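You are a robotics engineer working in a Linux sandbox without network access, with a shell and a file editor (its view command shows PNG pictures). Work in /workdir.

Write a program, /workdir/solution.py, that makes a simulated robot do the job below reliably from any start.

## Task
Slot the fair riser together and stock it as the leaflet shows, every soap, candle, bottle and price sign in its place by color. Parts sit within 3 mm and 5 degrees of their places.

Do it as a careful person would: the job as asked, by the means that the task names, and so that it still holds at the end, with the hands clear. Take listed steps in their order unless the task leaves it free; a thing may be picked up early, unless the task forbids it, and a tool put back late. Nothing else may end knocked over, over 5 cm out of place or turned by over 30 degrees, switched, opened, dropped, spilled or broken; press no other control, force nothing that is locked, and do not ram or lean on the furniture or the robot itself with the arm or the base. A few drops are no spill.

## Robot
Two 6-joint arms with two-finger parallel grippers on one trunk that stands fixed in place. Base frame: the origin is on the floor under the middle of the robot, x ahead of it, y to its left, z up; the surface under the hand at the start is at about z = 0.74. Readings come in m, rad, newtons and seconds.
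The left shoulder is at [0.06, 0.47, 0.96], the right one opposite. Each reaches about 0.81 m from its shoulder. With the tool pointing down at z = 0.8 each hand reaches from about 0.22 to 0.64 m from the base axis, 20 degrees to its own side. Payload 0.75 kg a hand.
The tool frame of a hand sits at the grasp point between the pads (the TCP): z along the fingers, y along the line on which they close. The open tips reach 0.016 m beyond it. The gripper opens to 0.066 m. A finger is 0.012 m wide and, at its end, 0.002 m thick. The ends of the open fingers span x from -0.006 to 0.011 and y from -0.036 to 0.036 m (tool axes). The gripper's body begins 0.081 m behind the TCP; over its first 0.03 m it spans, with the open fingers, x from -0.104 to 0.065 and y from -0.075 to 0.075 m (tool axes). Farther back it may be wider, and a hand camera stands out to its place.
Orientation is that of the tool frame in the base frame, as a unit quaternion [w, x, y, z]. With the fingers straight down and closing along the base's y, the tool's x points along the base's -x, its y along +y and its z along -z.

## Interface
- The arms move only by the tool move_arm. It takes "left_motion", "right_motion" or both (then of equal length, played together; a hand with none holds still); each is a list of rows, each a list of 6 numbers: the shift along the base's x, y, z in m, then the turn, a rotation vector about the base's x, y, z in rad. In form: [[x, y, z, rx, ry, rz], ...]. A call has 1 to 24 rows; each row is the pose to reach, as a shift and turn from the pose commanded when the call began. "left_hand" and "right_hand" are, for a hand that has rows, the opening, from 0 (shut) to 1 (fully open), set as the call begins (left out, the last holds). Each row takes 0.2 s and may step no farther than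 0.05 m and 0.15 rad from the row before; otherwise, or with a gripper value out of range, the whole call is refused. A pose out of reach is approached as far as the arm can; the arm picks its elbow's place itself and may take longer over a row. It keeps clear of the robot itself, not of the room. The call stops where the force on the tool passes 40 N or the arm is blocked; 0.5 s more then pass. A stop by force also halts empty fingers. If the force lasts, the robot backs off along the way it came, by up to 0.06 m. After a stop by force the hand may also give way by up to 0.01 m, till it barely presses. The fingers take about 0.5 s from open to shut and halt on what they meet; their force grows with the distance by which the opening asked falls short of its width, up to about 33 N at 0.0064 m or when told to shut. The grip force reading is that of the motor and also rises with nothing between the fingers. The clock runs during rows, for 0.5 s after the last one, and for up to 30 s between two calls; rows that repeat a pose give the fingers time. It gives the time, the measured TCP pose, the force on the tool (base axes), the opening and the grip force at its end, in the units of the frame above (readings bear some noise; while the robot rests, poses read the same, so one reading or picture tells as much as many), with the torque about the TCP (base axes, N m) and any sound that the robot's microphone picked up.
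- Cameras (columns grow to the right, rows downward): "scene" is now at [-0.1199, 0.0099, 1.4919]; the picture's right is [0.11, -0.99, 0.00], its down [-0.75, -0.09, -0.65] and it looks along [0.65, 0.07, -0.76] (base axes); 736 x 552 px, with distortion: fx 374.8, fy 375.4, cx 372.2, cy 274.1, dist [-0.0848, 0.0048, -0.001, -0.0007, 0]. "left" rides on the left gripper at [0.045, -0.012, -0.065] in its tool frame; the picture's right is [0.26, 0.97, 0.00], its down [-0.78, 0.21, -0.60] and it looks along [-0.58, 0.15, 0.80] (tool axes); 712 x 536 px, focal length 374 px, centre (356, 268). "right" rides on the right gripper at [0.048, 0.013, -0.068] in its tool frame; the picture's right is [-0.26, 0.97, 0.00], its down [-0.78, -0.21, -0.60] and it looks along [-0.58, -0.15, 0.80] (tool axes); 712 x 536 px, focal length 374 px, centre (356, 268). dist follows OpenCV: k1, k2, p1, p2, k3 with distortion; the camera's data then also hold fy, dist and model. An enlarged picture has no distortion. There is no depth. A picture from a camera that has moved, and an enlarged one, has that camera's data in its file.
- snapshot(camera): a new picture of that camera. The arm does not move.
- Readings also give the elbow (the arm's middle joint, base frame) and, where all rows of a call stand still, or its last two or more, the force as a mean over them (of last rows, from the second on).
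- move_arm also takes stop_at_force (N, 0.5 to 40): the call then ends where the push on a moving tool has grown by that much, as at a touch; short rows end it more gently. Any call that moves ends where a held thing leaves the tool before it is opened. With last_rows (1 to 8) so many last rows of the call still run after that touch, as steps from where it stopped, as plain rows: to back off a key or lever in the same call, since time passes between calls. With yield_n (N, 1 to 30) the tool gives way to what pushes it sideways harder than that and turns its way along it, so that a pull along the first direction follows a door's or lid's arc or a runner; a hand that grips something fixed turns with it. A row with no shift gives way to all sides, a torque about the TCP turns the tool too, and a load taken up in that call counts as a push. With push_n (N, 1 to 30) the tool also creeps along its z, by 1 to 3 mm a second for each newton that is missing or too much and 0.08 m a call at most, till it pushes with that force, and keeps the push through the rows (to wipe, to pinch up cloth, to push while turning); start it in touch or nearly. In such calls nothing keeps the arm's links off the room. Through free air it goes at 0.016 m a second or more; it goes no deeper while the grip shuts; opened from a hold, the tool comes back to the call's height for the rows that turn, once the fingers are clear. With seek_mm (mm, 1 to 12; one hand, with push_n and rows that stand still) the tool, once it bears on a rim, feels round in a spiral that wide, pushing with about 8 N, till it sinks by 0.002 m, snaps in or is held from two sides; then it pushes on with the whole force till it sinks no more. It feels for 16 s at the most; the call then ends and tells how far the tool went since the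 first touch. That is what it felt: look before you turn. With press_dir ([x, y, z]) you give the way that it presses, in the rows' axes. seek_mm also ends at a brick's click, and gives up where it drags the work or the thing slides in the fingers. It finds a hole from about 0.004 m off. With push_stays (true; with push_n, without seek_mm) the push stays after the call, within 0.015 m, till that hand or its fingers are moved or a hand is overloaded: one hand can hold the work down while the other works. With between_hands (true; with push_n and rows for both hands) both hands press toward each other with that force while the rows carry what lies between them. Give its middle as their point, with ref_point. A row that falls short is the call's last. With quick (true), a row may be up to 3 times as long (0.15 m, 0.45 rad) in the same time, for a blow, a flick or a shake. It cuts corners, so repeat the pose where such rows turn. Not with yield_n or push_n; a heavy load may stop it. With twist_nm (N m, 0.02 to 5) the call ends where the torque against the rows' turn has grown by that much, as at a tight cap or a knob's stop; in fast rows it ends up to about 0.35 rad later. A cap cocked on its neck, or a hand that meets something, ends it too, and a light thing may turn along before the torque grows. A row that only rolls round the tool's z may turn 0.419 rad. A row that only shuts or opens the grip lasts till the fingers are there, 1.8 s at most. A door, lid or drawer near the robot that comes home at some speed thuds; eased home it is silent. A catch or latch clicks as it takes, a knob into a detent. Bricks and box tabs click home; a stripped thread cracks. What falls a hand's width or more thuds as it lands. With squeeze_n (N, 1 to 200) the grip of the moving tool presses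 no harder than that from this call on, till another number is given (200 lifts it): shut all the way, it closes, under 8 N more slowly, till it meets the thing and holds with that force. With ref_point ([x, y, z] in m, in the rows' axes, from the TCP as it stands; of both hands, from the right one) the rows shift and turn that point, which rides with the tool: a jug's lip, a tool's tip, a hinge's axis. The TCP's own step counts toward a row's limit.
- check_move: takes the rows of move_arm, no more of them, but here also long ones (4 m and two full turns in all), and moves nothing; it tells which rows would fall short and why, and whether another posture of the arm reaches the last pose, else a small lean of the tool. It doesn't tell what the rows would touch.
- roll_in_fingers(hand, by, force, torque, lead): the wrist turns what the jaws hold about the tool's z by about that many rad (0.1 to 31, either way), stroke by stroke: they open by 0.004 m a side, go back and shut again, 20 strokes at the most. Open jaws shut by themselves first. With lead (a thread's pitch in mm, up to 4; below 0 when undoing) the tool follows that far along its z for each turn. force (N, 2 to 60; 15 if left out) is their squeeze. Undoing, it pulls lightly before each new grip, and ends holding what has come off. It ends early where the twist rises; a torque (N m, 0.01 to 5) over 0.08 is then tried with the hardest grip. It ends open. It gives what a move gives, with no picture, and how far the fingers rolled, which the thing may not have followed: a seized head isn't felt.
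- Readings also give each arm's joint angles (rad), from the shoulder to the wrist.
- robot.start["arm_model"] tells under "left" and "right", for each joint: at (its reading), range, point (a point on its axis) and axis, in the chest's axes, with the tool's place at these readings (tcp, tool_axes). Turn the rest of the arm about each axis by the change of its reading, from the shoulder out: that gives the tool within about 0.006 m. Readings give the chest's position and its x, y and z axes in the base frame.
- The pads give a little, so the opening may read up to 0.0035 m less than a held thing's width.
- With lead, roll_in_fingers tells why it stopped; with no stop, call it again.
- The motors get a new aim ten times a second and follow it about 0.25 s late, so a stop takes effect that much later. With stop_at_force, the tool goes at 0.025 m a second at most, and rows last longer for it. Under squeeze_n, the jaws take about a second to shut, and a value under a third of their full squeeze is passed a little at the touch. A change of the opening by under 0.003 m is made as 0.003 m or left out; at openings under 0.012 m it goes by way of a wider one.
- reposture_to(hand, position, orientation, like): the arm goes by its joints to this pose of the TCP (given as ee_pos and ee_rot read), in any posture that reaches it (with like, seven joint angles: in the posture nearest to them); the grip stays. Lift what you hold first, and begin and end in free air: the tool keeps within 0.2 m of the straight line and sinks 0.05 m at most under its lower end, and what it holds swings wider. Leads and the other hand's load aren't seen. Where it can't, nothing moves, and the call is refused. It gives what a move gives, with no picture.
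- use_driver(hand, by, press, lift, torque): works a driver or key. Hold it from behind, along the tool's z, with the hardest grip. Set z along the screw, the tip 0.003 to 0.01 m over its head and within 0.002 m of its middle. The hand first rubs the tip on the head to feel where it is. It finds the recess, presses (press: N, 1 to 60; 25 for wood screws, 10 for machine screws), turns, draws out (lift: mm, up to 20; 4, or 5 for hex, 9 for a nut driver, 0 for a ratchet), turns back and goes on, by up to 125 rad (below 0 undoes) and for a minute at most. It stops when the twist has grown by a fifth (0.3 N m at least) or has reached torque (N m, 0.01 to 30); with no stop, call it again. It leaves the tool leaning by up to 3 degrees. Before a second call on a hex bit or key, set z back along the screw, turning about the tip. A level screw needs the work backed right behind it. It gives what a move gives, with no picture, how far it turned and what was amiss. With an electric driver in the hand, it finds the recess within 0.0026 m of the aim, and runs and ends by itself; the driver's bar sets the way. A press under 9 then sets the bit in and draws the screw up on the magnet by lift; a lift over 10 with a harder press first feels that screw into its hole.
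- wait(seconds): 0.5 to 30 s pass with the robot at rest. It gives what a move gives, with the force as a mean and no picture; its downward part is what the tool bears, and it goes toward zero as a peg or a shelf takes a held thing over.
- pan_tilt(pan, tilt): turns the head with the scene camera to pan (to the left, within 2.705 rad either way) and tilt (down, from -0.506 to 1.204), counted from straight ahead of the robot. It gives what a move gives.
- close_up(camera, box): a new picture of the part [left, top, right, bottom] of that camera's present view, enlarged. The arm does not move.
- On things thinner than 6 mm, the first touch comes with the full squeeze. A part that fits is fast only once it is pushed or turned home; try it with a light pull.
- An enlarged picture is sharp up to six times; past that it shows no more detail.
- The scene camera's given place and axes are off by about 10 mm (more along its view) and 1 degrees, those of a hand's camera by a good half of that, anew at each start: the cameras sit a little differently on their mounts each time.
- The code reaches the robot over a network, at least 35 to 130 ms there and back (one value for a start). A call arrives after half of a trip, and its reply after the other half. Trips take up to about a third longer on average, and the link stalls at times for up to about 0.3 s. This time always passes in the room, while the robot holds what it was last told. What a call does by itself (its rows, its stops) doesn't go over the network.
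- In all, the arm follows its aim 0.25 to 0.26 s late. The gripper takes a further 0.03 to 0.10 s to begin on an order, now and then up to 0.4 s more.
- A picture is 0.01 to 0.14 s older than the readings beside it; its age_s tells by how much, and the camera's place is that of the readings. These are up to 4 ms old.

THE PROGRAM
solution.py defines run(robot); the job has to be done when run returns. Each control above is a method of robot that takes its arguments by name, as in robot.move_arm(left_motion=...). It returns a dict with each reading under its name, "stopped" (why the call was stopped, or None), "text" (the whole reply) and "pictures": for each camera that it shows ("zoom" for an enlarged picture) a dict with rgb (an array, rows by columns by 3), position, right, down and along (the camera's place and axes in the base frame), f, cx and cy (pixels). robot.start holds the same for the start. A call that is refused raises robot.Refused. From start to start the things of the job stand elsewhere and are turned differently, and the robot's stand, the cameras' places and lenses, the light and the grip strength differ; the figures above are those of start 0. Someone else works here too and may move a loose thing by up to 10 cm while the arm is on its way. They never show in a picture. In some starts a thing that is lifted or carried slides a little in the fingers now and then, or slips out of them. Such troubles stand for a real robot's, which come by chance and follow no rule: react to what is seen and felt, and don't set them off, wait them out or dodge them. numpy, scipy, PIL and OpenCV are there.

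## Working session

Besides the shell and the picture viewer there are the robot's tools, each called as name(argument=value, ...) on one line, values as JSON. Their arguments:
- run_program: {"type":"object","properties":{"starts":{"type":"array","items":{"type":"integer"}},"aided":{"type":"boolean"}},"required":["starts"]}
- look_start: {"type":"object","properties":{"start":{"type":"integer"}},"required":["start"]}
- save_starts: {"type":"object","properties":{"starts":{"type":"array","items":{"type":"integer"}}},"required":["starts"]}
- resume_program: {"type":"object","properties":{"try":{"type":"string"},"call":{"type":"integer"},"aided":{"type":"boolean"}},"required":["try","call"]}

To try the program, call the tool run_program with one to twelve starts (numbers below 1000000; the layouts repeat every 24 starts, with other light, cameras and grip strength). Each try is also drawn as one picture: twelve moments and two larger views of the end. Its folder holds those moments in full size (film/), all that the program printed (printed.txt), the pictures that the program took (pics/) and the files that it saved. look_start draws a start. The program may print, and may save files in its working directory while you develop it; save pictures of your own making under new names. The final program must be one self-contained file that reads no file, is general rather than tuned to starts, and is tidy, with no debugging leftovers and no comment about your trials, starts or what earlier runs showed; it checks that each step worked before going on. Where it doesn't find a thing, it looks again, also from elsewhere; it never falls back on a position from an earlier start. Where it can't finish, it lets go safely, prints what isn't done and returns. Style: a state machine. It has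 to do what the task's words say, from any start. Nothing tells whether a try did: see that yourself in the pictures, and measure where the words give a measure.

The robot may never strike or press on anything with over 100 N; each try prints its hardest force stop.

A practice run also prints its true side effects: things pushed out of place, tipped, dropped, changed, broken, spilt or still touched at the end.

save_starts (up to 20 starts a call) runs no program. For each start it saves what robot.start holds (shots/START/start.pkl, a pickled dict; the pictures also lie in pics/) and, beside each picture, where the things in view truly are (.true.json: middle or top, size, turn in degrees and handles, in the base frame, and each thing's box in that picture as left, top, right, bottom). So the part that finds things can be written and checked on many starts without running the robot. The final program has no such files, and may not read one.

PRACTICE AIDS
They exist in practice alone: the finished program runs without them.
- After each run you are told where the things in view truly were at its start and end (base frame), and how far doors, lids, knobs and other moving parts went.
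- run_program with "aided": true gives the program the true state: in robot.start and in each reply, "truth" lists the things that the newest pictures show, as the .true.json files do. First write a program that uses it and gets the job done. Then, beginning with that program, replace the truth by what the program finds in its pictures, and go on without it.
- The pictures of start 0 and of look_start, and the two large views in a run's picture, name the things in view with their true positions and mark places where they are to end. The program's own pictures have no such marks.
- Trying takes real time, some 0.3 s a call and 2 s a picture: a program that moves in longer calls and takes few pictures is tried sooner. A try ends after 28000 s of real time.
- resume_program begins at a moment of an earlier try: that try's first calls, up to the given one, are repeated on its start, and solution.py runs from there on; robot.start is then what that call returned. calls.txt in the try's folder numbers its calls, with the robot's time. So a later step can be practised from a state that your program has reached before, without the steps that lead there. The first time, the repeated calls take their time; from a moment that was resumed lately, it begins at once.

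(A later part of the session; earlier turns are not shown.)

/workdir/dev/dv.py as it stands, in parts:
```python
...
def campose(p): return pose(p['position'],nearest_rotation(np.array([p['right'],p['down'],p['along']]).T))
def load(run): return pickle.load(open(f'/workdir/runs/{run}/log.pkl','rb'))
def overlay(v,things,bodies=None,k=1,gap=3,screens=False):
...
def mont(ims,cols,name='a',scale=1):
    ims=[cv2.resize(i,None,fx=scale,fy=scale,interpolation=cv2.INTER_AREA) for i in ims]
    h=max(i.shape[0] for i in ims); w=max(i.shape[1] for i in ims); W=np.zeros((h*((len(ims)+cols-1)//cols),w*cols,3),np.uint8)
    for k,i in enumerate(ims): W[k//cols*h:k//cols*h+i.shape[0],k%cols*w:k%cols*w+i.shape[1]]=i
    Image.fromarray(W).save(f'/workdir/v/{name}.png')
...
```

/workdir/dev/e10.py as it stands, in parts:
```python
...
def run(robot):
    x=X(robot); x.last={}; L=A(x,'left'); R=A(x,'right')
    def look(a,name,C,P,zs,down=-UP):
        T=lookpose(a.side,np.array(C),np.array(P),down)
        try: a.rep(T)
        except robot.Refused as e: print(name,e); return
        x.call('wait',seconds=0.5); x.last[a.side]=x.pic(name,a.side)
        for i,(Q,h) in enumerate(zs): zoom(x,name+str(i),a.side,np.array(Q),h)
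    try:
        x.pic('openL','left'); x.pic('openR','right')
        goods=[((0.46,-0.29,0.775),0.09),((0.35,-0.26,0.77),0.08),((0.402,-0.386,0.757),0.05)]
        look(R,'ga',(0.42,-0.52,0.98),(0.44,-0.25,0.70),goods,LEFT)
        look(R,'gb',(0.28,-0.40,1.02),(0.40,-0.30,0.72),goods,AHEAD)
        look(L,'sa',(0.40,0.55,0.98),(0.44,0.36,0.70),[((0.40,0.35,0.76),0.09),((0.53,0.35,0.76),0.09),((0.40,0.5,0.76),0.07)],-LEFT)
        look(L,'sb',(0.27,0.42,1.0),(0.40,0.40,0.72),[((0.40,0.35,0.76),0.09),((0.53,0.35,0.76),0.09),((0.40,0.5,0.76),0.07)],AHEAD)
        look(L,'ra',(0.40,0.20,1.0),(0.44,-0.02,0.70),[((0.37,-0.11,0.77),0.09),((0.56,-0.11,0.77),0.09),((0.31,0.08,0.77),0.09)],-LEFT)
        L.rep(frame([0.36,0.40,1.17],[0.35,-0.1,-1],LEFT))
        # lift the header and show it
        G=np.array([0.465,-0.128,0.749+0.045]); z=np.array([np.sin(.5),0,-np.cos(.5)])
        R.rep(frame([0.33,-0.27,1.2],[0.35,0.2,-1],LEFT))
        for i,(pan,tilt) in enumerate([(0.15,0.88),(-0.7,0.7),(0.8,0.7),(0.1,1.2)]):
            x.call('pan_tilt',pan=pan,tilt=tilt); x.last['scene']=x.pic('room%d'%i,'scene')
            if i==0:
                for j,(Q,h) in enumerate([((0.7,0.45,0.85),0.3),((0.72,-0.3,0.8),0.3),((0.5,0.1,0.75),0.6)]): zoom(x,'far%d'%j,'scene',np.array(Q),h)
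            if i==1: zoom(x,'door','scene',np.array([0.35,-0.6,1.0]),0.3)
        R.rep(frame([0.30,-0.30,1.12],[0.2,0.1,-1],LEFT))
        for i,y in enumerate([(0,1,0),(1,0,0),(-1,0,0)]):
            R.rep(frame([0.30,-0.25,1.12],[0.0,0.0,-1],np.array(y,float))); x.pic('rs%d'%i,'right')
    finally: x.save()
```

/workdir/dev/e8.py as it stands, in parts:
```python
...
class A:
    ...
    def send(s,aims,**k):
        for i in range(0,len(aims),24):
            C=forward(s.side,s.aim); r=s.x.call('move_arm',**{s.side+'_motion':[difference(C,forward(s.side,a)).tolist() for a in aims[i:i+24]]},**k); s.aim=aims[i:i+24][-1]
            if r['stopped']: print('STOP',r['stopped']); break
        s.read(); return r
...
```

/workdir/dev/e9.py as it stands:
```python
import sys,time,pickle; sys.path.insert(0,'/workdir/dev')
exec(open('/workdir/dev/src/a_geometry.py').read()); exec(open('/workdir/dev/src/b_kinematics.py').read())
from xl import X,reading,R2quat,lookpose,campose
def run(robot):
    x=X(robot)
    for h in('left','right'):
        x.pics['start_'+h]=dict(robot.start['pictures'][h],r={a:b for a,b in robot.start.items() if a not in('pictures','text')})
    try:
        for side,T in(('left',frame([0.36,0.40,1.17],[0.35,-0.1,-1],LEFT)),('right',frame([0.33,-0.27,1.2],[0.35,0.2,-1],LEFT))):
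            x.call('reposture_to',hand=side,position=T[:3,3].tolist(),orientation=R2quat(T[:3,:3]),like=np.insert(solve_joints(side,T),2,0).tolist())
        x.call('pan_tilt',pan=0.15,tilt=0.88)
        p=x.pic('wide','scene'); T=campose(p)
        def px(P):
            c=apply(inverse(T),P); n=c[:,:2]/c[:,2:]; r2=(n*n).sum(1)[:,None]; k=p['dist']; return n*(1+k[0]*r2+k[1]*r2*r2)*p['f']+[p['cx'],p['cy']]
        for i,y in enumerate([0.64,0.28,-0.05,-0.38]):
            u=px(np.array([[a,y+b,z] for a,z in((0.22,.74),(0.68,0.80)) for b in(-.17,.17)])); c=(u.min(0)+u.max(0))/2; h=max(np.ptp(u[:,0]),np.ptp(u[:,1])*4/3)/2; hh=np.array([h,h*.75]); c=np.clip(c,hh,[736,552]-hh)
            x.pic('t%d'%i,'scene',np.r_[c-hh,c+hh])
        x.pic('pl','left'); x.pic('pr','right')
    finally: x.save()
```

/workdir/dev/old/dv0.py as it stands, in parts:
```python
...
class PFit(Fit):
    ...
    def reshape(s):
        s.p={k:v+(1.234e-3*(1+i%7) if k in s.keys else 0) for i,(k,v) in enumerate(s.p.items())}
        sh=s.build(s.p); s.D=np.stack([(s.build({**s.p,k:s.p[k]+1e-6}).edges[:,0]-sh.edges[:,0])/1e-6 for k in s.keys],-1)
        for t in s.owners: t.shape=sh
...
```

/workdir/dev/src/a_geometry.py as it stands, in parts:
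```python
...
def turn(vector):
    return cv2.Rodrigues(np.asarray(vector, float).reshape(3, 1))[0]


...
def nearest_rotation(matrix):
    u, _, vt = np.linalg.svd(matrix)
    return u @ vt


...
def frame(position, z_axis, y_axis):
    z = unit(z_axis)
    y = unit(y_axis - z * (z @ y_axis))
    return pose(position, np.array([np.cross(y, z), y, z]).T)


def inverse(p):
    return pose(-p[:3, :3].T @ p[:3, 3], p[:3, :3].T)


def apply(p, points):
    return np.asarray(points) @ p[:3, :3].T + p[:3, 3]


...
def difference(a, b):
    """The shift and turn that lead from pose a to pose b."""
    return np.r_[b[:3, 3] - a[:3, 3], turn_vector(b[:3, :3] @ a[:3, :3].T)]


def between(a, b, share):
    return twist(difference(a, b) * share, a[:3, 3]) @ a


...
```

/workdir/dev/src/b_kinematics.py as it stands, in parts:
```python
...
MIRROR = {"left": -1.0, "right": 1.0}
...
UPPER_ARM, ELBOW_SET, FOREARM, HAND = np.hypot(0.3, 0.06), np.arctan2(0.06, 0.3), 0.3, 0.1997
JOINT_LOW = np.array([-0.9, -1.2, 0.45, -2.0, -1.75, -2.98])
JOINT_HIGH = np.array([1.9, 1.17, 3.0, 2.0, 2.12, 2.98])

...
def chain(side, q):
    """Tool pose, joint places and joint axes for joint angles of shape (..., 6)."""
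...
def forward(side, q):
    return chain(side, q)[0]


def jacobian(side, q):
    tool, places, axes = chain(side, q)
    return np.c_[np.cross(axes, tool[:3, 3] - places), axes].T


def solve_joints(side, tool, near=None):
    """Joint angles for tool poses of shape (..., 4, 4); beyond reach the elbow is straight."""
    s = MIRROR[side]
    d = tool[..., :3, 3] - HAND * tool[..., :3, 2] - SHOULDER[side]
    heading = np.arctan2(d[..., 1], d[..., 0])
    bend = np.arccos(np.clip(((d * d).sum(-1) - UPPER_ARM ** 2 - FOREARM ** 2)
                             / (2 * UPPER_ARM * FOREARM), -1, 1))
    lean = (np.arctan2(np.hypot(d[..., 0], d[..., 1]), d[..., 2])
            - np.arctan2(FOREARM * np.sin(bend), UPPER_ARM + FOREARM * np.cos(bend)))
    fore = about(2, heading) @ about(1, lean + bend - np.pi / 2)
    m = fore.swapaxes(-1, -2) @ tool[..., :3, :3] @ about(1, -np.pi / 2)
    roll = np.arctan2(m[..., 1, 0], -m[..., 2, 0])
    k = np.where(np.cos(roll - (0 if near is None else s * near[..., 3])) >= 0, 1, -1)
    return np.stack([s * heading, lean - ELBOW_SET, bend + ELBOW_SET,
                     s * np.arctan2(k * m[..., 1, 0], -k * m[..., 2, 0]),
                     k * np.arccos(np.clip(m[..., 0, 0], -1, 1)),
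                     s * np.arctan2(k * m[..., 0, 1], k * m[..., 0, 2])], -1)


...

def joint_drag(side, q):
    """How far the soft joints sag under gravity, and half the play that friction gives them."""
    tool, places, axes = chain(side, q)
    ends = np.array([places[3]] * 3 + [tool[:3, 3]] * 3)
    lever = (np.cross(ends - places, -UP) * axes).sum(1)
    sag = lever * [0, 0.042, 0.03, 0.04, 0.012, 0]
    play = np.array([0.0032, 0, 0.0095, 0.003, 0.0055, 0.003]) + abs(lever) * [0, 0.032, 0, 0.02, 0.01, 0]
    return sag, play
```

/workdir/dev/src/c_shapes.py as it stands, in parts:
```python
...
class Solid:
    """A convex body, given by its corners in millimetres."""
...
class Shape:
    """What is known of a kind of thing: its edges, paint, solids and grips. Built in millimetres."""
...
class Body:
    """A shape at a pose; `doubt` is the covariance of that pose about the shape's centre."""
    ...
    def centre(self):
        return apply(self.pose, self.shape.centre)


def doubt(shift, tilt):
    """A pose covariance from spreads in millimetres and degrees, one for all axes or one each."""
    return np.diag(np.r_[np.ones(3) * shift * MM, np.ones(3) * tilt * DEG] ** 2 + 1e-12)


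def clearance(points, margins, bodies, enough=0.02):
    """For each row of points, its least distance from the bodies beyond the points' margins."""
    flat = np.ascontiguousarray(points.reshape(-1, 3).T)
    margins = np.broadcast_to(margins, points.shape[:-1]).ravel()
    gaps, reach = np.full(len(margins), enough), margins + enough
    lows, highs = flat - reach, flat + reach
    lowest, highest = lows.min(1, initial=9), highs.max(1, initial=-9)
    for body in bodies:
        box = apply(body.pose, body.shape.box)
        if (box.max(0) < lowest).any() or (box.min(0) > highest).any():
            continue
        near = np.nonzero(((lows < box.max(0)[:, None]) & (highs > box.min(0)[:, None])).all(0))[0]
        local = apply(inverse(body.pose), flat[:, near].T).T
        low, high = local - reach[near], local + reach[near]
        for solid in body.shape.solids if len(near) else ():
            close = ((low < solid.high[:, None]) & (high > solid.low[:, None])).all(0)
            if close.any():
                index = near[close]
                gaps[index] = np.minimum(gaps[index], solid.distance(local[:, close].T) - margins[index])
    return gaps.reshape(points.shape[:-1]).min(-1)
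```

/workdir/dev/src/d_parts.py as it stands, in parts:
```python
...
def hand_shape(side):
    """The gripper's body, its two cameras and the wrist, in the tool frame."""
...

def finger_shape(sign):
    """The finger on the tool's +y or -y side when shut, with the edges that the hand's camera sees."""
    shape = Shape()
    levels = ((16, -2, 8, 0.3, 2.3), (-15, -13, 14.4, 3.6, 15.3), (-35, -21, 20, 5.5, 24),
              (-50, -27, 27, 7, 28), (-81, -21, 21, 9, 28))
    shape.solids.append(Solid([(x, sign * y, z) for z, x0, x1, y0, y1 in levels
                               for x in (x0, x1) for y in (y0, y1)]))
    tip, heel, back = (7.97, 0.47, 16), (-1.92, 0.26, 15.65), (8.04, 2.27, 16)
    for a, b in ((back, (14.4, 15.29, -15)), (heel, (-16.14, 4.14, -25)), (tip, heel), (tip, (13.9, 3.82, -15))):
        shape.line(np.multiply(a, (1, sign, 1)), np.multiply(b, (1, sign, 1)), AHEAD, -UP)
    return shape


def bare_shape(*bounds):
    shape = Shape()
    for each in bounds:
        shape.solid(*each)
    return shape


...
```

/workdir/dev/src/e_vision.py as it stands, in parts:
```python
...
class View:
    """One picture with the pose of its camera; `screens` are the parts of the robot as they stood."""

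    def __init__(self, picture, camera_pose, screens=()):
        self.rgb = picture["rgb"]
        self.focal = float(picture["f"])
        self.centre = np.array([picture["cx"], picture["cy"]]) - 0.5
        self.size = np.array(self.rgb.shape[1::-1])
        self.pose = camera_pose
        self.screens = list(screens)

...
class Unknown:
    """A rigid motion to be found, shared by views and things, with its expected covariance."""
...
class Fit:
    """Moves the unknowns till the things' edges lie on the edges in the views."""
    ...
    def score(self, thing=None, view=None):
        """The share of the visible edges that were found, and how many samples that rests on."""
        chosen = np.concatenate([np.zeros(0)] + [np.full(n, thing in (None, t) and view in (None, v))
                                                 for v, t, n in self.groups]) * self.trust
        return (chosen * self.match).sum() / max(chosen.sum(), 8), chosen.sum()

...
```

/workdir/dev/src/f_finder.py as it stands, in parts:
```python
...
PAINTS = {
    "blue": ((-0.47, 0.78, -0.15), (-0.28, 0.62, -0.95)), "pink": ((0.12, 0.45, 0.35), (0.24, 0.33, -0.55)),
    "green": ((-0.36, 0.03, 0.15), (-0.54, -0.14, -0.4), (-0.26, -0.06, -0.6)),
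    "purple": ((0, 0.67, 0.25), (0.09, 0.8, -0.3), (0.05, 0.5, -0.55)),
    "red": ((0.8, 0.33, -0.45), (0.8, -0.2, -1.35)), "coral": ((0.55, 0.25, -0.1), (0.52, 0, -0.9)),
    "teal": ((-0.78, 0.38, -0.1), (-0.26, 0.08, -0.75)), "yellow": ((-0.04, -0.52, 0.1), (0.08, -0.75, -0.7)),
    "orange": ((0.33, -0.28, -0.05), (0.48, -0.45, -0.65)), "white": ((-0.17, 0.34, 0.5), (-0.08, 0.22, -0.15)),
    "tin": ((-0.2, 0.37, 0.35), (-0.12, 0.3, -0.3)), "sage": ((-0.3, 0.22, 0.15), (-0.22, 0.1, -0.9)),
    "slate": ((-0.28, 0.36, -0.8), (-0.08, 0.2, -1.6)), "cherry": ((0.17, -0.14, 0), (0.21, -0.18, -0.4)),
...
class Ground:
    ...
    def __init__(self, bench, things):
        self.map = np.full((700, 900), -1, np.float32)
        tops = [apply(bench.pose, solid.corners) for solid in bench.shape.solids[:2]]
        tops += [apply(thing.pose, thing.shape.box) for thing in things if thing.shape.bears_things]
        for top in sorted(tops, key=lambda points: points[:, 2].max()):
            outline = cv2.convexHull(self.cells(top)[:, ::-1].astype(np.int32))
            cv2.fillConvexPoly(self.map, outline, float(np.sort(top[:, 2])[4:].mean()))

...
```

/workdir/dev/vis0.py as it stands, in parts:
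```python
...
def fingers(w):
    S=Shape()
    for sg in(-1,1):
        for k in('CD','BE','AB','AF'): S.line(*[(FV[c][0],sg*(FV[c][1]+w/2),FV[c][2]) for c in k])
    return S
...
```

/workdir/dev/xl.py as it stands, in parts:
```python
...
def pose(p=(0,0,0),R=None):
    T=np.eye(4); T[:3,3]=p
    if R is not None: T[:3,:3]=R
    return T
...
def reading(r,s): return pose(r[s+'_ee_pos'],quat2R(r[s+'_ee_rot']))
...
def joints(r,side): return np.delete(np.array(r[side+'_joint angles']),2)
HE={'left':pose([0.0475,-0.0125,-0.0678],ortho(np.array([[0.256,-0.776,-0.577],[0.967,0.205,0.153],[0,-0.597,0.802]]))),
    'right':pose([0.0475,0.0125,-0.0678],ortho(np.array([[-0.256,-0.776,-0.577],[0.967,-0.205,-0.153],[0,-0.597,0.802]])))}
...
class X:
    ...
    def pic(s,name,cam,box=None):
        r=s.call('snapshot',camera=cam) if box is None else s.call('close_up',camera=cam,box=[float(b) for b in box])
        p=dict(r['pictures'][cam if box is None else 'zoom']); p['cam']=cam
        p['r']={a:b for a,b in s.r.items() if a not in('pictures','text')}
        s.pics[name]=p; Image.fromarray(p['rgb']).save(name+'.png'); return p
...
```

View /workdir/v/a.png

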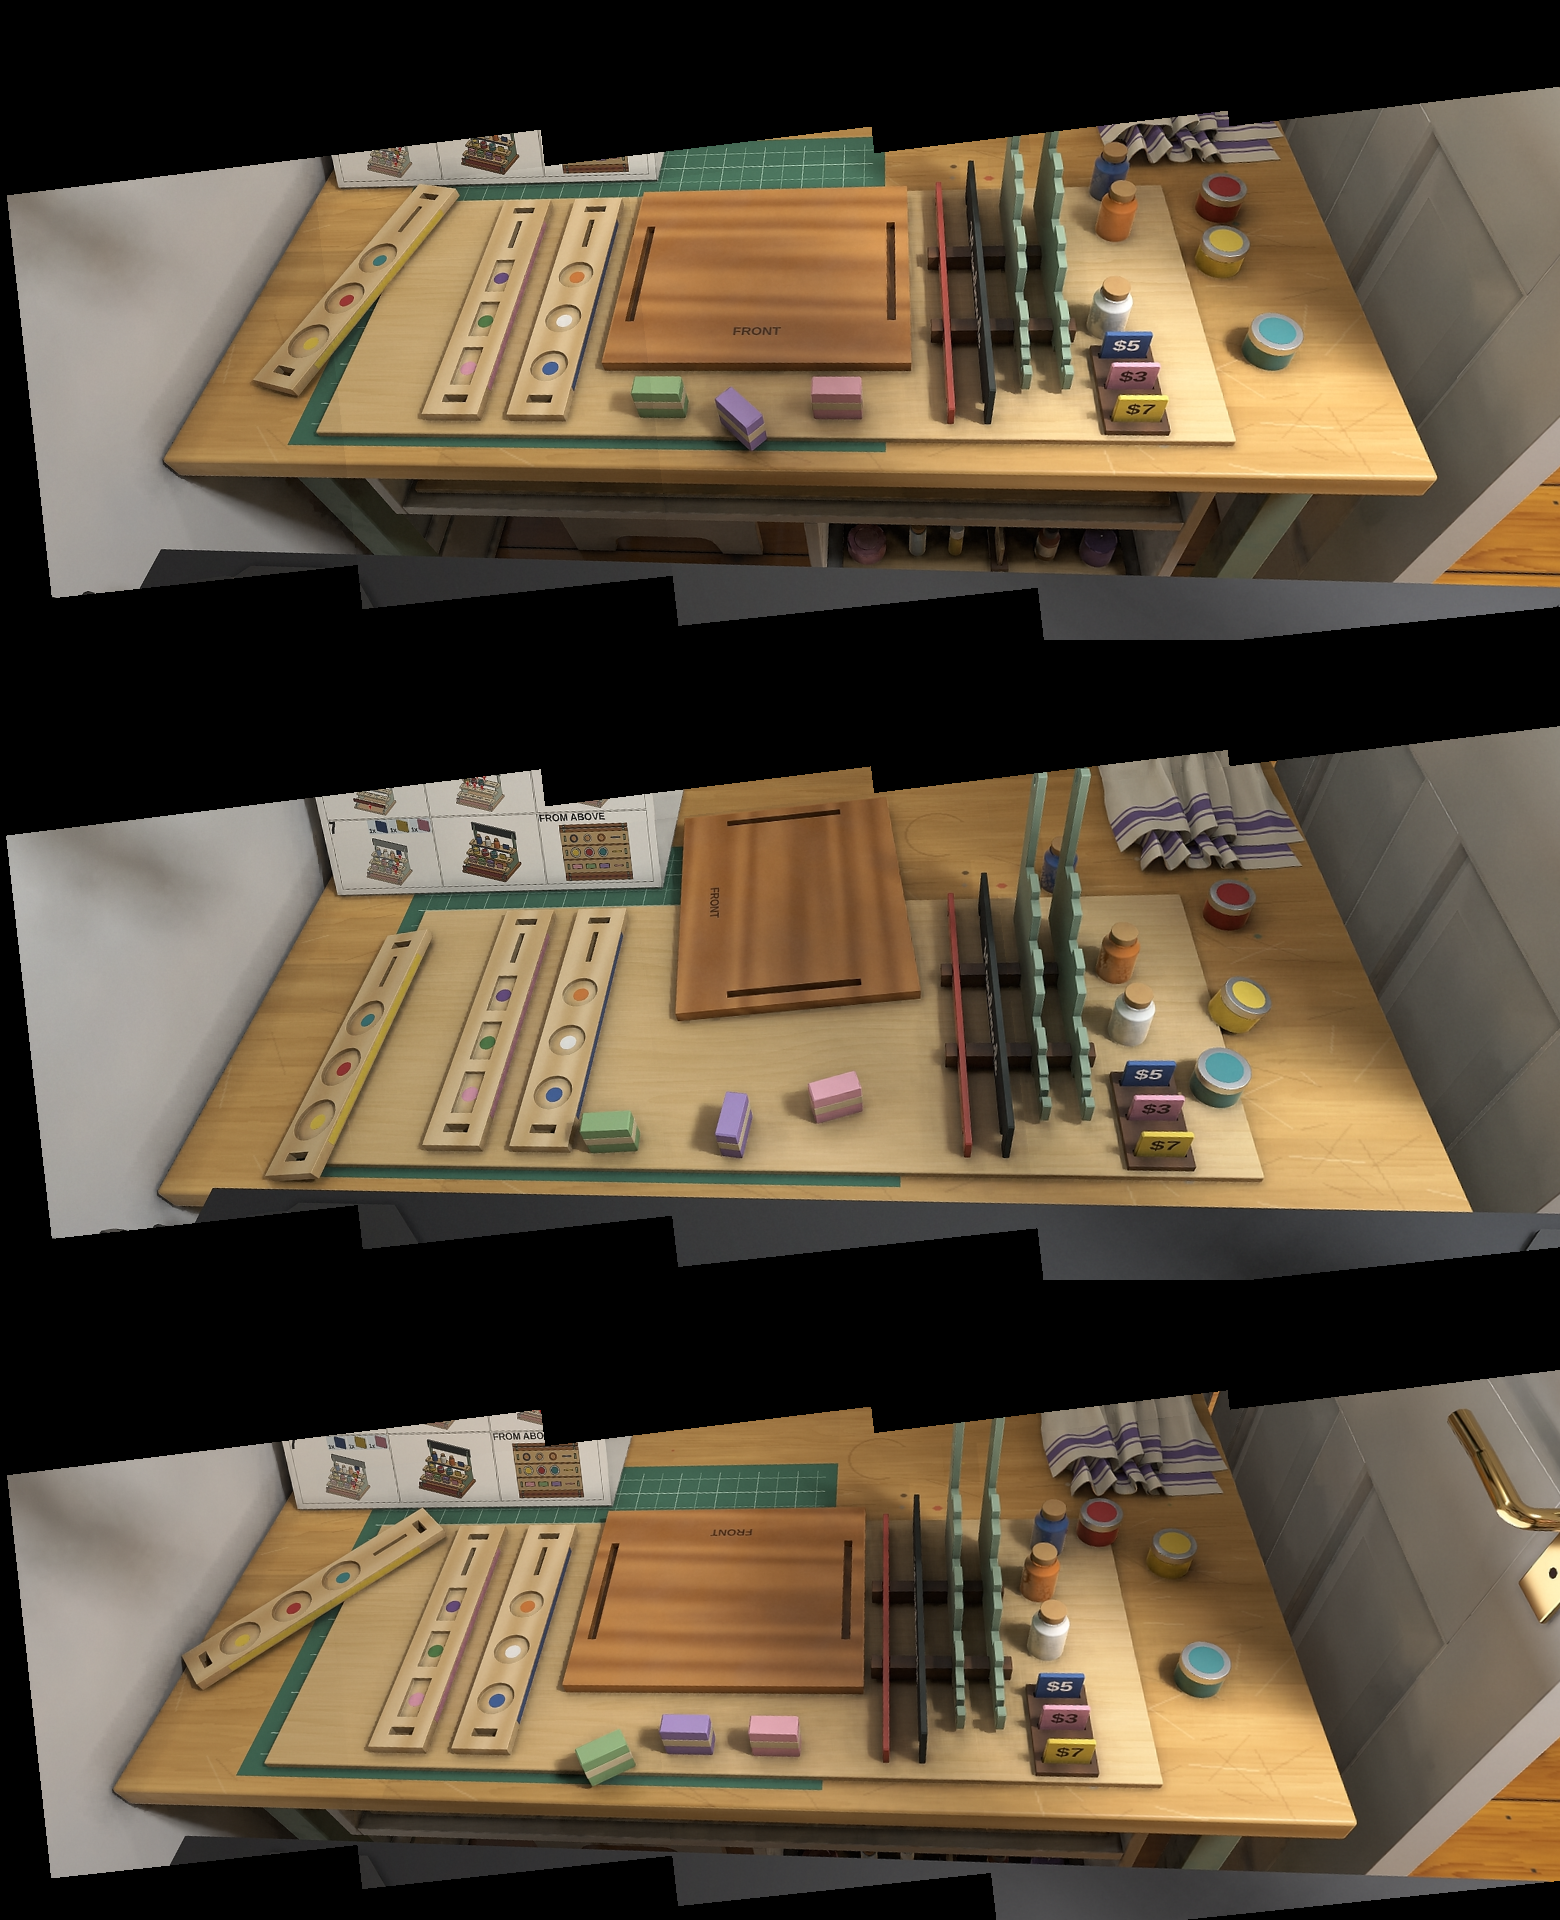

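```bash
cd /workdir/dev; python - <<'E'
from dv import *
from xl import HE,reading
D={'n':[], 'g':[]}; ims=[]
for st in range(24):
    s=pickle.load(open(f'/workdir/shots/{st}/start.pkl','rb'))
    if st==0: print({k:(v if k not in('pictures','text','arm_model') else 0) for k,v in s.items()}); print({k:{a:b for a,b in p.items() if a!='rgb'} for k,p in s['pictures'].items()})
    for side in MIRROR:
        p=s['pictures'][side]; given=inverse(reading(s,side))@campose(p)
        F=[Body('f',FINGERS[k],pose([0,k*s[side+'_gripper_width']/2,0])) for k in(-1,1)]
        res=[]
        for T in (HE[side],given):
            v=View(p,T); u=Unknown([v],v.eye,doubt(4,0.7)); f=Fit([v],F,[],[u]); res.append((f.score()[0],v.pose))
        D['n'].append(difference(HE[side],res[0][1])); D['g'].append(difference(given,res[1][1]))
        tip=lambda T: apply(inverse(T),[0,0,.008])
        if st<8: print(st,side,'%.2f %.2f'%(res[0][0],res[1][0]),(difference(HE[side],given)*1e3).round(1),(D['n'][-1]*1e3).round(1),((tip(res[0][1])-tip(res[1][1]))*1e3).round(1),'dist' in p,p['f'])
        if st in(3,5): ims.append(overlay(v,F,[]))
for k,L in D.items(): print(k,np.mean(L,0)*1e3,np.std(L,0)*1e3)
mont(ims,2,scale=.8)
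E
```

```text
{'stopped': None, 'text': 0, 'time': 0.0, 'left_ee_pos': [0.3339, 0.1151, 1.0424], 'left_ee_rot': [-0.004, 0.002, 1.0, 0.007], 'left_contact_force': [0.4, 0.3, -0.3], 'left_ft_torque': [-0.07, 0.02, 0.01], 'left_gripper_width': 0.066, 'left_finger_force': 0.0, 'left_joint angles': [0.915, 0.325, 0.0, 1.19, 0.0, 1.644, 0.909], 'left_elbow': [0.1529, 0.349, 1.225], 'right_ee_pos': [0.3857, -0.2869, 1.0371], 'right_ee_rot': [-0.006, -0.001, 1.0, -0.004], 'right_contact_force': [1.6, 0.1, -0.7], 'right_ft_torque': [0.02, 0.03, 0.0], 'right_gripper_width': 0.066, 'right_finger_force': 0.0, 'right_joint angles': [0.513, 0.061, 0.0, 1.574, 0.0, 1.524, 0.51], 'right_elbow': [0.1271, -0.432, 1.2561], 'chest position': [0.0, -0.0001, 0.96], 'chest axes': [[1.0, -0.0002, 0.0], [0.0002, 1.0, 0.0], [0.0, 0.0, 1.0]], 'head pan, tilt': [0.113, 0.857], 'pictures': 0, 'arm_model': 0}
{'scene': {'position': array([-0.1199,  0.0099,  1.4919]), 'right': array([ 0.1126, -0.9936,  0.    ]), 'down': array([-0.7514, -0.0852, -0.6543]), 'along': array([ 0.6501,  0.0737, -0.7562]), 'f': 374.8, 'cx': 372.2, 'cy': 274.1, 'fy': 375.4, 'dist': array([-0.0848,  0.0048, -0.001 , -0.0007,  0.    ]), 'model': 'radial', 'age_s': 0.022}, 'right': {'position': array([ 0.3387, -0.2734,  1.1047]), 'right': array([ 0.2541,  0.9672, -0.0109]), 'down': array([ 0.7831, -0.199 ,  0.5892]), 'along': array([ 0.5677, -0.1583, -0.8079]), 'f': 374.4, 'cx': 356.0, 'cy': 268.0, 'age_s': 0.015}, 'left': {'position': array([0.2886, 0.1019, 1.1075]), 'right': array([-0.2521,  0.9676,  0.0161]), 'down': array([0.7813, 0.1937, 0.5933]), 'along': array([ 0.571 ,  0.1621, -0.8048]), 'f': 374.4, 'cx': 356.0, 'cy': 268.0, 'age_s': 0.036}}
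0 left 0.97 0.97 [-1.7  0.   2.9 -0.2  0.3 -0.2] [10.8 -6.4 -9.7  3.2  2.1  5.4] [-0. -0.  0.] False 374.4
0 right 0.98 0.98 [ 0.3  0.6  0.7 -0.1 -0.   0.2] [ 4.4  2.3 -8.2 -0.9 -8.  -0.7] [ 0. -0.  0.] False 374.4
1 left 0.94 0.94 [ 0.   0.1  0.  -1.   1.  -0.7] [-4.8 -0.8  9.4 10.3  2.5 -2.3] [-0. -0.  0.] False 374.4
1 right 0.91 0.92 [-0.4  0.2  0.6 -0.4  1.4  0.4] [-0.3  1.5  0.2 -7.   3.5  3.9] [-0. -0. -0.] False 374.4
2 left 0.93 0.93 [-0.3 -0.7 -0.1 -0.1  0.4  1.1] [  7.6   0.9 -10.2  10.    8.2  -7.5] [-0. -0. -0.] False 374.4
2 right 0.94 0.94 [ 0.3 -0.4  0.7 -1.1 -0.7  2.8] [-5.5  0.6  3.9 -0.5  6.2 -4.6] [0. 0. 0.] False 374.4
3 left 0.95 0.95 [-0.8 -0.2 -0.   0.6  1.3 -1.1] [-6.6  6.   6.4 -6.4  6.2  0. ] [-0. -0. -0.] False 374.4
3 right 0.85 0.85 [-0.1 -0.3  0.5  1.1  2.   0.1] [ 7.4 -0.2 -4.2  1.   4.4  1.5] [ 0. -0.  0.] False 374.4
4 left 0.93 0.93 [-0.3 -0.1 -0.1  1.5  0.9 -2.3] [-0.7 -0.6  4.9 -0.3  2.3 -6.7] [-0. -0. -0.] False 374.4
4 right 0.92 0.92 [ 0.2 -0.3  0.4  1.4 -0.2 -1. ] [-4.  -0.2  5.4 -6.8 -0.7  6.2] [ 0. -0.  0.] False 374.4
5 left 0.96 0.96 [ 0.2  0.6  0.2  1.8 -0.3  0.7] [ 0.3 -0.3 -5.4 -1.7 -5.4 -1. ] [ 0.  0. -0.] False 374.4
5 right 0.94 0.94 [-0.5  0.4  0.4  0.1  0.7  2.2] [ 2.4  1.6  1.6 -5.4  4.   3.2] [ 0. -0.  0.] False 374.4
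6 left 0.89 0.89 [ 0.   0.2 -0.   1.   2.2 -0.2] [-6.9  2.4  7.  -3.8 -2.5  7.7] [ 0. -0. -0.] False 374.4
6 right 0.94 0.94 [-4.2 -1.   5.8 -1.5  1.   0.5] [  7.6   1.9 -12.9   3.3   0.3   6.7] [-0. -0.  0.] False 374.4
7 left 0.94 0.94 [-0.3  0.3 -0.1 -0.8  2.9  0.1] [-4.8 -3.  -0.1  2.4  3.6  2.7] [ 0. -0. -0.] False 374.4
7 right 0.86 0.85 [-0.4  0.   0.3  0.9  2.6  1.5] [-7.   5.1 -1.5  1.3 -0.7  0.8] [-0.  -0.   0.1] False 374.4
n [-0.0158  0.4846 -0.5019 -1.4811  0.0614  0.1568] [4.9351 3.0349 5.4    5.8095 4.4859 5.8311]
g [ 0.1398  0.5085 -0.8962 -1.5951 -0.4962  0.1589] [5.1516 3.0684 5.8391 6.0652 4.4645 5.7737]
```

View /workdir/v/a.png

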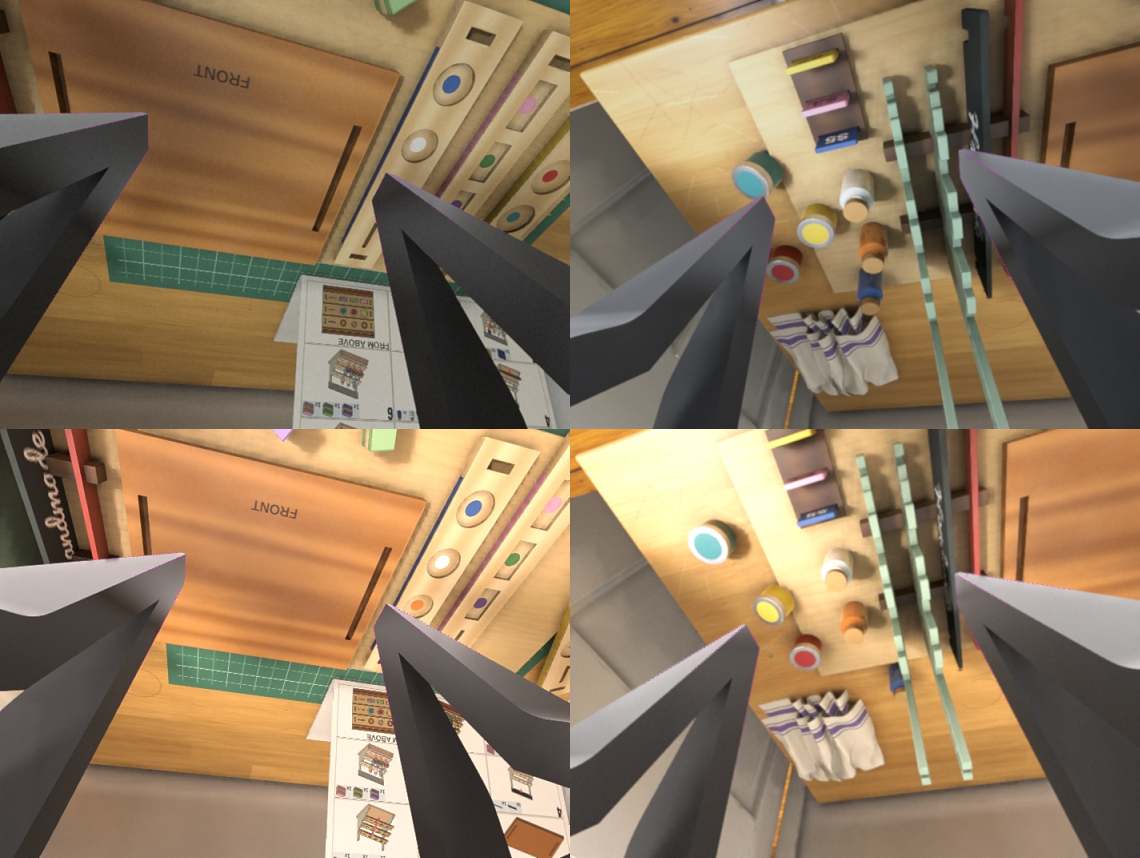

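```bash
cd /workdir/dev/src; python - <<'E'
import re
s=open('b_kinematics.py').read()
s=s.replace('''JOINT_LOW = np.array([-0.9, -1.2, 0.45, -2.0, -1.75, -2.98])
JOINT_HIGH = np.array([1.9, 1.17, 3.0, 2.0, 2.12, 2.98])''','''JOINT_LOW = np.array([-0.9, -1.2, 0.45, -2.3, 0.16, -2.98])
JOINT_HIGH = np.array([1.9, 1.17, 2.9, 2.3, 2.12, 2.98])''')
i=s.index('def jacobian'); j=s.index('def solve_joints'); s=s[:i]+s[j:]
s=s.replace('def solve_joints(side, tool, near=None):','def solve_joints(side, tool):')
i=s.index('    roll = np.arctan2(m[..., 1, 0]'); j=s.index('def joint_drag')
s=s[:i]+'''    return np.stack([s * heading, lean - ELBOW_SET, bend + ELBOW_SET, s * np.arctan2(m[..., 1, 0], -m[..., 2, 0]),
                     np.arccos(np.clip(m[..., 0, 0], -1, 1)), s * np.arctan2(m[..., 0, 1], m[..., 0, 2])], -1)


def strain(q):
    """A cost that grows toward the joints' limits and is infinite beyond them."""
    room = np.minimum(q - JOINT_LOW, JOINT_HIGH - q)
    return np.where((room > 0).all(-1), 3 * np.exp(-room.clip(0) / 0.13).sum(-1) + 0.08 * q[..., 3] ** 2, np.inf)


'''+s[j:]
open('b_kinematics.py','w').write(s)

s=open('d_parts.py').read()
i=s.index('def finger_shape'); j=s.index('    tip, heel, back')
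s=s[:i]+'''def finger_shape(sign):
    """The finger on the tool's +y or -y side when shut, with the edges that the hand's camera sees."""
    shape = Shape()
    shape.solids.append(Solid([(x, sign * y, z) for z, x0, x1, y0, y1 in FINGER_SECTIONS
                               for x in (x0, x1) for y in (y0, y1)]))
'''+s[j:]
i=s.index('HANDS = ')
s=s[:i]+'''def hand_spheres(side):
    """Spheres that fill the hand: x, y, z, radius, and the share of the opening by which each moves along y."""
    rows = [(x, y, -92.5, 15, 0) for x in (-10, 10) for y in np.linspace(-62, 62, 7)]
    rows += [(x, y, -92.5, 15, 0) for x in (-19, 19) for y in (-27, 0, 27)]
    rows += [(x, y, -122, 24, 0) for x in (-98, -86) for y in (-7, 7)]
    rows += [(x, y + 12 * MIRROR[side], -88, 16, 0) for x in (43, 54) for y in (-4, 4)]
    rows += [(-14, 0, -122, 27, 0), (-55, 0, -130, 20, 0), (0, 0, -165, 40, 0), (0, 0, -200, 42, 0)]
    for z in (15, 10, 4, -4, -15, -27, -41, -56, -70):
        x0, x1, y0, y1 = (np.interp(z, FINGER_SECTIONS[:, 0], column) for column in FINGER_SECTIONS.T[1:])
        r = (y1 - y0) / 2
        rows += [(x, sign * (y0 + r), z, r, sign / 2) for x in np.linspace(x0 + r, x1 - r, 3) for sign in (-1, 1)]
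    return np.array(rows) * (MM, MM, MM, MM, 1)


FINGER_SECTIONS = np.array([(-81, -21, 21, 9, 28), (-50, -27, 27, 7, 28), (-35, -21, 20, 5.5, 24),
                            (-15, -13, 14.4, 3.6, 15.3), (16, -2, 8, 0.3, 2.3)])
HANDS = {side: hand_shape(side) for side in MIRROR}
HAND_SPHERES = {side: hand_spheres(side) for side in MIRROR}
FINGERS = {sign: finger_shape(sign) for sign in (-1, 1)}
FOREARM_SHAPE = bare_shape((-22, 22, -22, 22, -30, 200), (-45, 45, -45, 45, 180, 325), (-40, 40, -40, 40, -40, 70))
FOREARM_SPHERES = np.array([(60, 40), (100, 30), (135, 30), (170, 30), (220, 55), (290, 55)]) * MM
UPPER_ARM_SHAPE = bare_shape((-70, 25, -30, 30, -60, 310))
DECK_SHAPE = bare_shape((-300, 180, -610, 610, 500, 832))
'''
open('d_parts.py','w').write(s)
E
cat > g_arm.py <<'E'


# ---------------------------------------------------------------- the robot

FULL_OPENING = 66 * MM
ROW_LIMITS = np.array([0.045, 0.135])


class Setback(Exception):
    """A step has not worked."""


def camera_pose(picture):
    axes = np.array([picture["right"], picture["down"], picture["along"]]).T
    return pose(picture["position"], nearest_rotation(axes))


def hand_bodies(side, tool, opening):
    return [Body("hand", HANDS[side], tool)] + [
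        Body("finger", shape, tool @ pose(LEFT * sign * opening / 2)) for sign, shape in FINGERS.items()]


def hand_points(side, tools, openings):
    """The centres of the hand's spheres for many tool poses, and their radii."""
    spheres = HAND_SPHERES[side]
    local = spheres[:, :3] + np.multiply.outer(openings, np.outer(spheres[:, 4], LEFT))
    return local @ tools[:, :3, :3].swapaxes(1, 2) + tools[:, None, :3, 3], spheres[:, 3]


class Arm:
    """One arm: where its tool truly is, what it holds, and how to move it in spite of its soft joints."""

    def __init__(self, rig, side, start):
        self.rig, self.side = rig, side
        self.flaws = np.zeros(15)
        self.flaw_doubt = np.diag(np.repeat([0.03, 0.015, 0.001, 0.01], [6, 3, 3, 3]) ** 2)
        self.aim, self.lean, self.bias = None, np.zeros(6), np.zeros(6)
        self.load = self.grip = None
        self.read(start)
        self.mount = self.measure_mount(start["pictures"][side])

    def measure_mount(self, picture):
        """Where the camera sits on the hand, from how it sees the fingers."""
        view = View(picture, inverse(self.pose) @ camera_pose(picture))
        Fit([view], hand_bodies(self.side, np.eye(4), self.opening)[1:], [], [Unknown([view], view.eye, doubt(6, 0.6))])
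        return view.pose

    def read(self, reply):
        rotation = Rotation.from_quat(np.roll(reply[self.side + "_ee_rot"], -1)).as_matrix()
        self.q = solve_joints(self.side, pose(reply[self.side + "_ee_pos"], rotation))
        self.opening = reply[self.side + "_gripper_width"]
        self.pose = self.tool_at(self.q)
        if self.load:
            self.load.move_to(self.pose @ self.grip)

    def tool_at(self, q, flaws=None):
        """The true tool pose; the flaws are offsets of the joints, of the shoulder and of the tool."""
        flaws = self.flaws if flaws is None else flaws
        return pose(flaws[6:9]) @ forward(self.side, q + flaws[:6]) @ pose(flaws[9:12], turn(flaws[12:]))

    def joints_for(self, tool):
        bare = pose(-self.flaws[6:9]) @ tool @ inverse(pose(self.flaws[9:12], turn(self.flaws[12:])))
        return solve_joints(self.side, bare) - self.flaws[:6]

    def sensitivity(self):
        tool = self.tool_at(self.q)
        return np.array([difference(tool, self.tool_at(self.q, self.flaws + step)) for step in 1e-5 * np.eye(15)]).T / 1e-5

    def unknown(self, views):
        """The doubt about the tool's pose, shared by its camera's views and its load."""
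        effect = self.sensitivity()
        members = [self] + [view for view in views if view.arm is self] + ([self.load] if self.load else [])
        return Unknown(members, self.pose[:3, 3], effect @ self.flaw_doubt @ effect.T + doubt(0.02, 0.005))

    def learn(self, unknown):
        """Updates the flaws from a fit that has moved the tool's pose."""
        gain = self.flaw_doubt @ self.sensitivity().T @ np.linalg.inv(unknown.prior)
        for _ in range(3):
            self.flaws = self.flaws + gain @ difference(self.tool_at(self.q), self.pose)
        self.flaw_doubt = self.flaw_doubt - gain @ (unknown.prior - unknown.covariance) @ gain.T
        self.pose = self.tool_at(self.q)
        self.hold(self.load)

    def hold(self, thing):
        self.load, self.grip = thing, inverse(self.pose) @ thing.pose if thing else None

    def bodies(self, q=None):
        q = self.q if q is None else q
        _, places, axes = chain(self.side, q + self.flaws[:6])
        shoulder, elbow, wrist = places[1:4] + self.flaws[6:9]
        return hand_bodies(self.side, self.tool_at(q), self.opening) + [
            Body("forearm", FOREARM_SHAPE, frame(wrist, elbow - wrist, axes[4])),
            Body("upper arm", UPPER_ARM_SHAPE, frame(shoulder, elbow - shoulder, axes[1]))]

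    def gaps(self, q, openings, bodies, load=None, enough=0.03):
        """How clear of the bodies, and of itself, the arm is in each of many postures."""
        tools = self.tool_at(q)
        points, radii = hand_points(self.side, tools, openings)
        places = chain(self.side, q + self.flaws[:6])[1] + self.flaws[6:9]
        forearm = places[:, 3:4] + (places[:, 2:3] - places[:, 3:4]) * FOREARM_SPHERES[:, :1] / FOREARM
        points, radii = np.hstack([points, forearm]), np.r_[radii, FOREARM_SPHERES[:, 1]]
        own = [Body("hand", HANDS[self.side], np.eye(4))]
        if load:
            own.append(Body("load", load.shape, self.grip))
            probes = apply(self.grip, load.shape.probes) @ tools[:, :3, :3].swapaxes(1, 2) + tools[:, None, :3, 3]
            points, radii = np.hstack([points, probes]), np.r_[radii, np.full(probes.shape[1], 2 * MM)]
        folded = (forearm[:, 1:] - tools[:, None, :3, 3]) @ tools[:, :3, :3]
        return np.minimum(clearance(points, radii, bodies, enough),
                          clearance(folded, FOREARM_SPHERES[1:, 1] - 15 * MM, own, enough))

    def jump(self, q):
        """Goes to a posture through free air, after which the motors' aim is known."""
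        tool = forward(self.side, q)
        self.rig.call("reposture_to", hand=self.side, position=tool[:3, 3].tolist(), like=np.insert(q, 2, 0).tolist(),
                      orientation=np.roll(Rotation.from_matrix(tool[:3, :3]).as_quat(), 1).tolist())
        sag, play = joint_drag(self.side, self.q)
        self.aim, self.lean = q, np.clip((q - self.q + sag - self.bias) / play, -1, 1)

    def rows_needed(self, a, b, pace):
        step = np.linalg.norm(difference(forward(self.side, a), forward(self.side, b)).reshape(2, 3), axis=1)
        return int(max(*(step / ROW_LIMITS), abs(b - a).max() / 0.15) / pace) + 1

    def send(self, aims, **options):
        """Sends the motors' aims as rows; a stop is a setback."""
        rows, last = [], self.aim
        for aim in aims:
            count = self.rows_needed(last, aim, 1)
            rows, last = rows + list(np.linspace(last, aim, count + 1)[1:]), aim
        for batch in np.array_split(rows, (len(rows) - 1) // 24 + 1):
            origin = forward(self.side, self.aim)
            options[self.side + "_motion"] = [difference(origin, tool).tolist() for tool in forward(self.side, batch)]
            reply = self.rig.call("move_arm", **options)
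            self.aim = batch[-1]
            if reply["stopped"]:
                self.aim, self.lean = self.q, np.zeros(6)
                raise Setback(f"the {self.side} arm stopped: {reply['stopped']}")

    def follow(self, path, pace=0.8, rest=1, free=True):
        """Moves through postures, aiming beyond them by the joints' sag and friction."""
        aims, q = [], self.q
        travel = np.minimum(abs(np.diff([q, *path], axis=0)).sum(0), 0.6)
        self.flaw_doubt[range(6), range(6)] += (0.003 * travel) ** 2 + 0.0002 ** 2
        for goal in path:
            for step in np.linspace(q, goal, self.rows_needed(q, goal, pace) + 1)[1:]:
                sag, play = joint_drag(self.side, step)
                self.lean, q = np.clip(self.lean + (step - q) / 0.001, -1, 1), step
                aims.append(q - sag + play * self.lean + self.bias)
        self.send(aims + aims[-1:] * rest)
        if free:
            self.bias = np.clip(self.bias + 0.8 * (abs(self.lean) == 1) * (q - self.q), -0.03, 0.03)

    def glide(self, *tools, pace=0.4, rest=2, free=True):
        """Moves the tool along straight lines."""
        path, start = [], self.pose
        for tool in tools:
            count = int(np.linalg.norm(tool[:3, 3] - start[:3, 3]) / (pace * ROW_LIMITS[0] * 0.95)) + 1
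            path, start = path + [self.joints_for(between(start, tool, (i + 1) / count)) for i in range(count)], tool
        if not np.isfinite(strain(np.array(path))).all():
            raise Setback(f"the {self.side} arm can't reach")
        self.follow(path, pace, rest, free)

    def set_opening(self, opening):
        share = float(np.clip(opening / FULL_OPENING, 0, 1))
        self.send([self.aim] * 3, **{self.side + "_hand": share})


class Rig:
    """The robot: two arms and the cameras."""

    def __init__(self, robot):
        self.robot = robot
        self.lenses = robot.start["pictures"]
        self.head = camera_pose(self.lenses["scene"])
        self.deck = Body("deck", DECK_SHAPE, np.eye(4))
        self.arms = [Arm(self, side, robot.start) for side in MIRROR]

    def call(self, name, **arguments):
        try:
            reply = getattr(self.robot, name)(**arguments)
        except self.robot.Refused as refusal:
            raise Setback(f"{name} was refused: {refusal}") from refusal
        if "left_ee_pos" in reply:
            for arm in self.arms:
                arm.read(reply)
        return reply

    def other(self, arm):
        return self.arms[arm is self.arms[0]]

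    def bodies(self):
        return [self.deck] + [body for arm in self.arms for body in arm.bodies()]

    def turn_head(self, pan, tilt):
        self.call("pan_tilt", pan=pan, tilt=tilt)
        self.head = camera_pose(self.call("snapshot", camera="scene")["pictures"]["scene"])

    def view(self, points=None, arm=None):
        """A picture from the head or from an arm's camera, enlarged as far as it still holds the points."""
        name, eye = (arm.side, arm.pose @ arm.mount) if arm else ("scene", self.head)
        lens = self.lenses[name]
        size = np.array(lens["rgb"].shape[1::-1])
        pixels = np.array([(0, 0), size])
        if points is not None:
            seen = apply(inverse(eye), points)
            flat = seen[:, :2] / seen[:, 2:].clip(0.02)
            flat *= 1 + lens.get("dist", [0])[0] * (flat ** 2).sum(1, keepdims=True).clip(0, 1.5)
            pixels = (flat * lens["f"] + (lens["cx"], lens["cy"])).clip(0, size)
        half = size / 2 * max(*(np.ptp(pixels, axis=0) / size), 1 / 6)
        middle = ((pixels.min(0) + pixels.max(0)) / 2).clip(half, size - half)
        picture = self.call("close_up", camera=name, box=np.r_[middle - half, middle + half].tolist())["pictures"]["zoom"]
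        if not arm:
            return View(picture, self.head, self.bodies())
        screens = arm.bodies()[1:3] + self.other(arm).bodies() + [self.deck]
        return View(picture, arm.pose @ arm.mount, screens, arm)
E
python - <<'E'
s=open('/workdir/dev/src/e_vision.py').read()
s=s.replace('def __init__(self, picture, camera_pose, screens=()):','def __init__(self, picture, eye_pose, screens=(), arm=None):').replace('''        self.pose = camera_pose
        self.screens = list(screens)''','''        self.pose, self.screens, self.arm = eye_pose, list(screens), arm''')
open('/workdir/dev/src/e_vision.py','w').write(s)
s=open('/workdir/dev/src/c_shapes.py').read()
s=s.replace('''        return apply(self.pose, self.shape.centre)
''','''        return apply(self.pose, self.shape.centre)

    @property
    def box(self):
        return apply(self.pose, self.shape.box)

    def move_to(self, new_pose):
        both = np.kron(np.eye(2), new_pose[:3, :3] @ self.pose[:3, :3].T)
        self.pose, self.doubt = new_pose, both @ self.doubt @ both.T
''').replace('box = apply(body.pose, body.shape.box)','box = body.box')
open('/workdir/dev/src/c_shapes.py','w').write(s)
s=open('/workdir/dev/src/f_finder.py').read()
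s=s.replace('apply(thing.pose, thing.shape.box)','thing.box')
s=s.replace('"blue": ((-0.47, 0.78, -0.15), (-0.28, 0.62, -0.95))','"blue": ((-0.47, 0.78, -0.15), (-0.28, 0.62, -0.95), (-0.2, 0.49, -0.65))')
s=s.replace('"coral": ((0.55, 0.25, -0.1), (0.52, 0, -0.9))','"coral": ((0.55, 0.25, -0.1), (0.47, 0.02, -0.85))')
s=s.replace('"orange": ((0.33, -0.28, -0.05), (0.48, -0.45, -0.65)), "white": ((-0.17, 0.34, 0.5), (-0.08, 0.22, -0.15))','"orange": ((0.33, -0.28, -0.05), (0.48, -0.45, -0.65), (0.26, -0.29, -0.5)),\n    "white": ((-0.17, 0.34, 0.5), (-0.08, 0.15, -0.3))')
s=s.replace('"sage": ((-0.3, 0.22, 0.15), (-0.22, 0.1, -0.9))','"sage": ((-0.3, 0.22, 0.15), (-0.28, 0.16, -0.3), (-0.15, 0.05, -1.15))')
open('/workdir/dev/src/f_finder.py','w').write(s)
E
cd /workdir/dev; python - <<'E'
from dv import *
log,p=load('012_start1')
for n,k,r in log: print(n,list(r.keys())[:8],len(r))
print({k:(v if k not in('rgb','r') else '') for k,v in p['t0'].items()},p['t0']['rgb'].shape)
print(log[0][2]['text'])
E
```

```text
reposture_to ['stopped', 'text', 'time', 'left_ee_pos', 'left_ee_rot', 'left_contact_force', 'left_ft_torque', 'left_gripper_width'] 22
reposture_to ['stopped', 'text', 'time', 'left_ee_pos', 'left_ee_rot', 'left_contact_force', 'left_ft_torque', 'left_gripper_width'] 22
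pan_tilt ['stopped', 'text', 'time', 'left_ee_pos', 'left_ee_rot', 'left_contact_force', 'left_ft_torque', 'left_gripper_width'] 22
snapshot ['stopped', 'text', 'taken'] 3
close_up ['stopped', 'text', '3.23 times; it has an f, cx and cy of its own'] 3
close_up ['stopped', 'text', '3.17 times; it has an f, cx and cy of its own'] 3
close_up ['stopped', 'text', '3.01 times; it has an f, cx and cy of its own'] 3
close_up ['stopped', 'text', '2.67 times; it has an f, cx and cy of its own'] 3
snapshot ['stopped', 'text', 'taken'] 3
snapshot ['stopped', 'text', 'taken'] 3
{'position': array([-0.1216,  0.0129,  1.49  ]), 'right': array([ 0.1487, -0.9889,  0.    ]), 'down': array([-0.7612, -0.1145, -0.6384]), 'along': array([ 0.6313,  0.0949, -0.7697]), 'f': 1189.8, 'cx': 1059.7, 'cy': 294.4, 'age_s': 0.02, 'rgb': '', 'cam': 'scene', 'r': ''} (550, 736, 3)
time: 1.6
left_ee_pos: [0.3628, 0.3988, 1.1647]
left_ee_rot: [0.157, 0.005, 0.987, -0.044]
left_contact_force: [8.2, -2.8, 6.5]
left_ft_torque: [0.08, 0.13, 0.05]
left_gripper_width: 0.0659
left_finger_force: 0.1
left_joint angles: [0.22, -0.325, 0.0, 1.588, 0.017, 1.552, 0.209]
left_elbow: [0.0219, 0.4791, 1.2628]
right_ee_pos: [0.3528, -0.2226, 1.002]
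right_ee_rot: [-0.005, -0.002, 1.0, -0.004]
right_contact_force: [2.1, 1.0, 1.1]
right_ft_torque: [-0.06, 0.23, -0.01]
right_gripper_width: 0.0659
right_finger_force: 0.0
right_joint angles: [0.702, 0.105, 0.0, 1.635, 0.0, 1.415, 0.696]
right_elbow: [0.1288, -0.4118, 1.2519]
chest position: [-0.0002, -0.0, 0.9599]
chest axes: [[1.0, 0.0001, 0.0], [-0.0001, 1.0, 0.0], [0.0, 0.0, 1.0]]
head pan, tilt: [0.168, 0.757]
```

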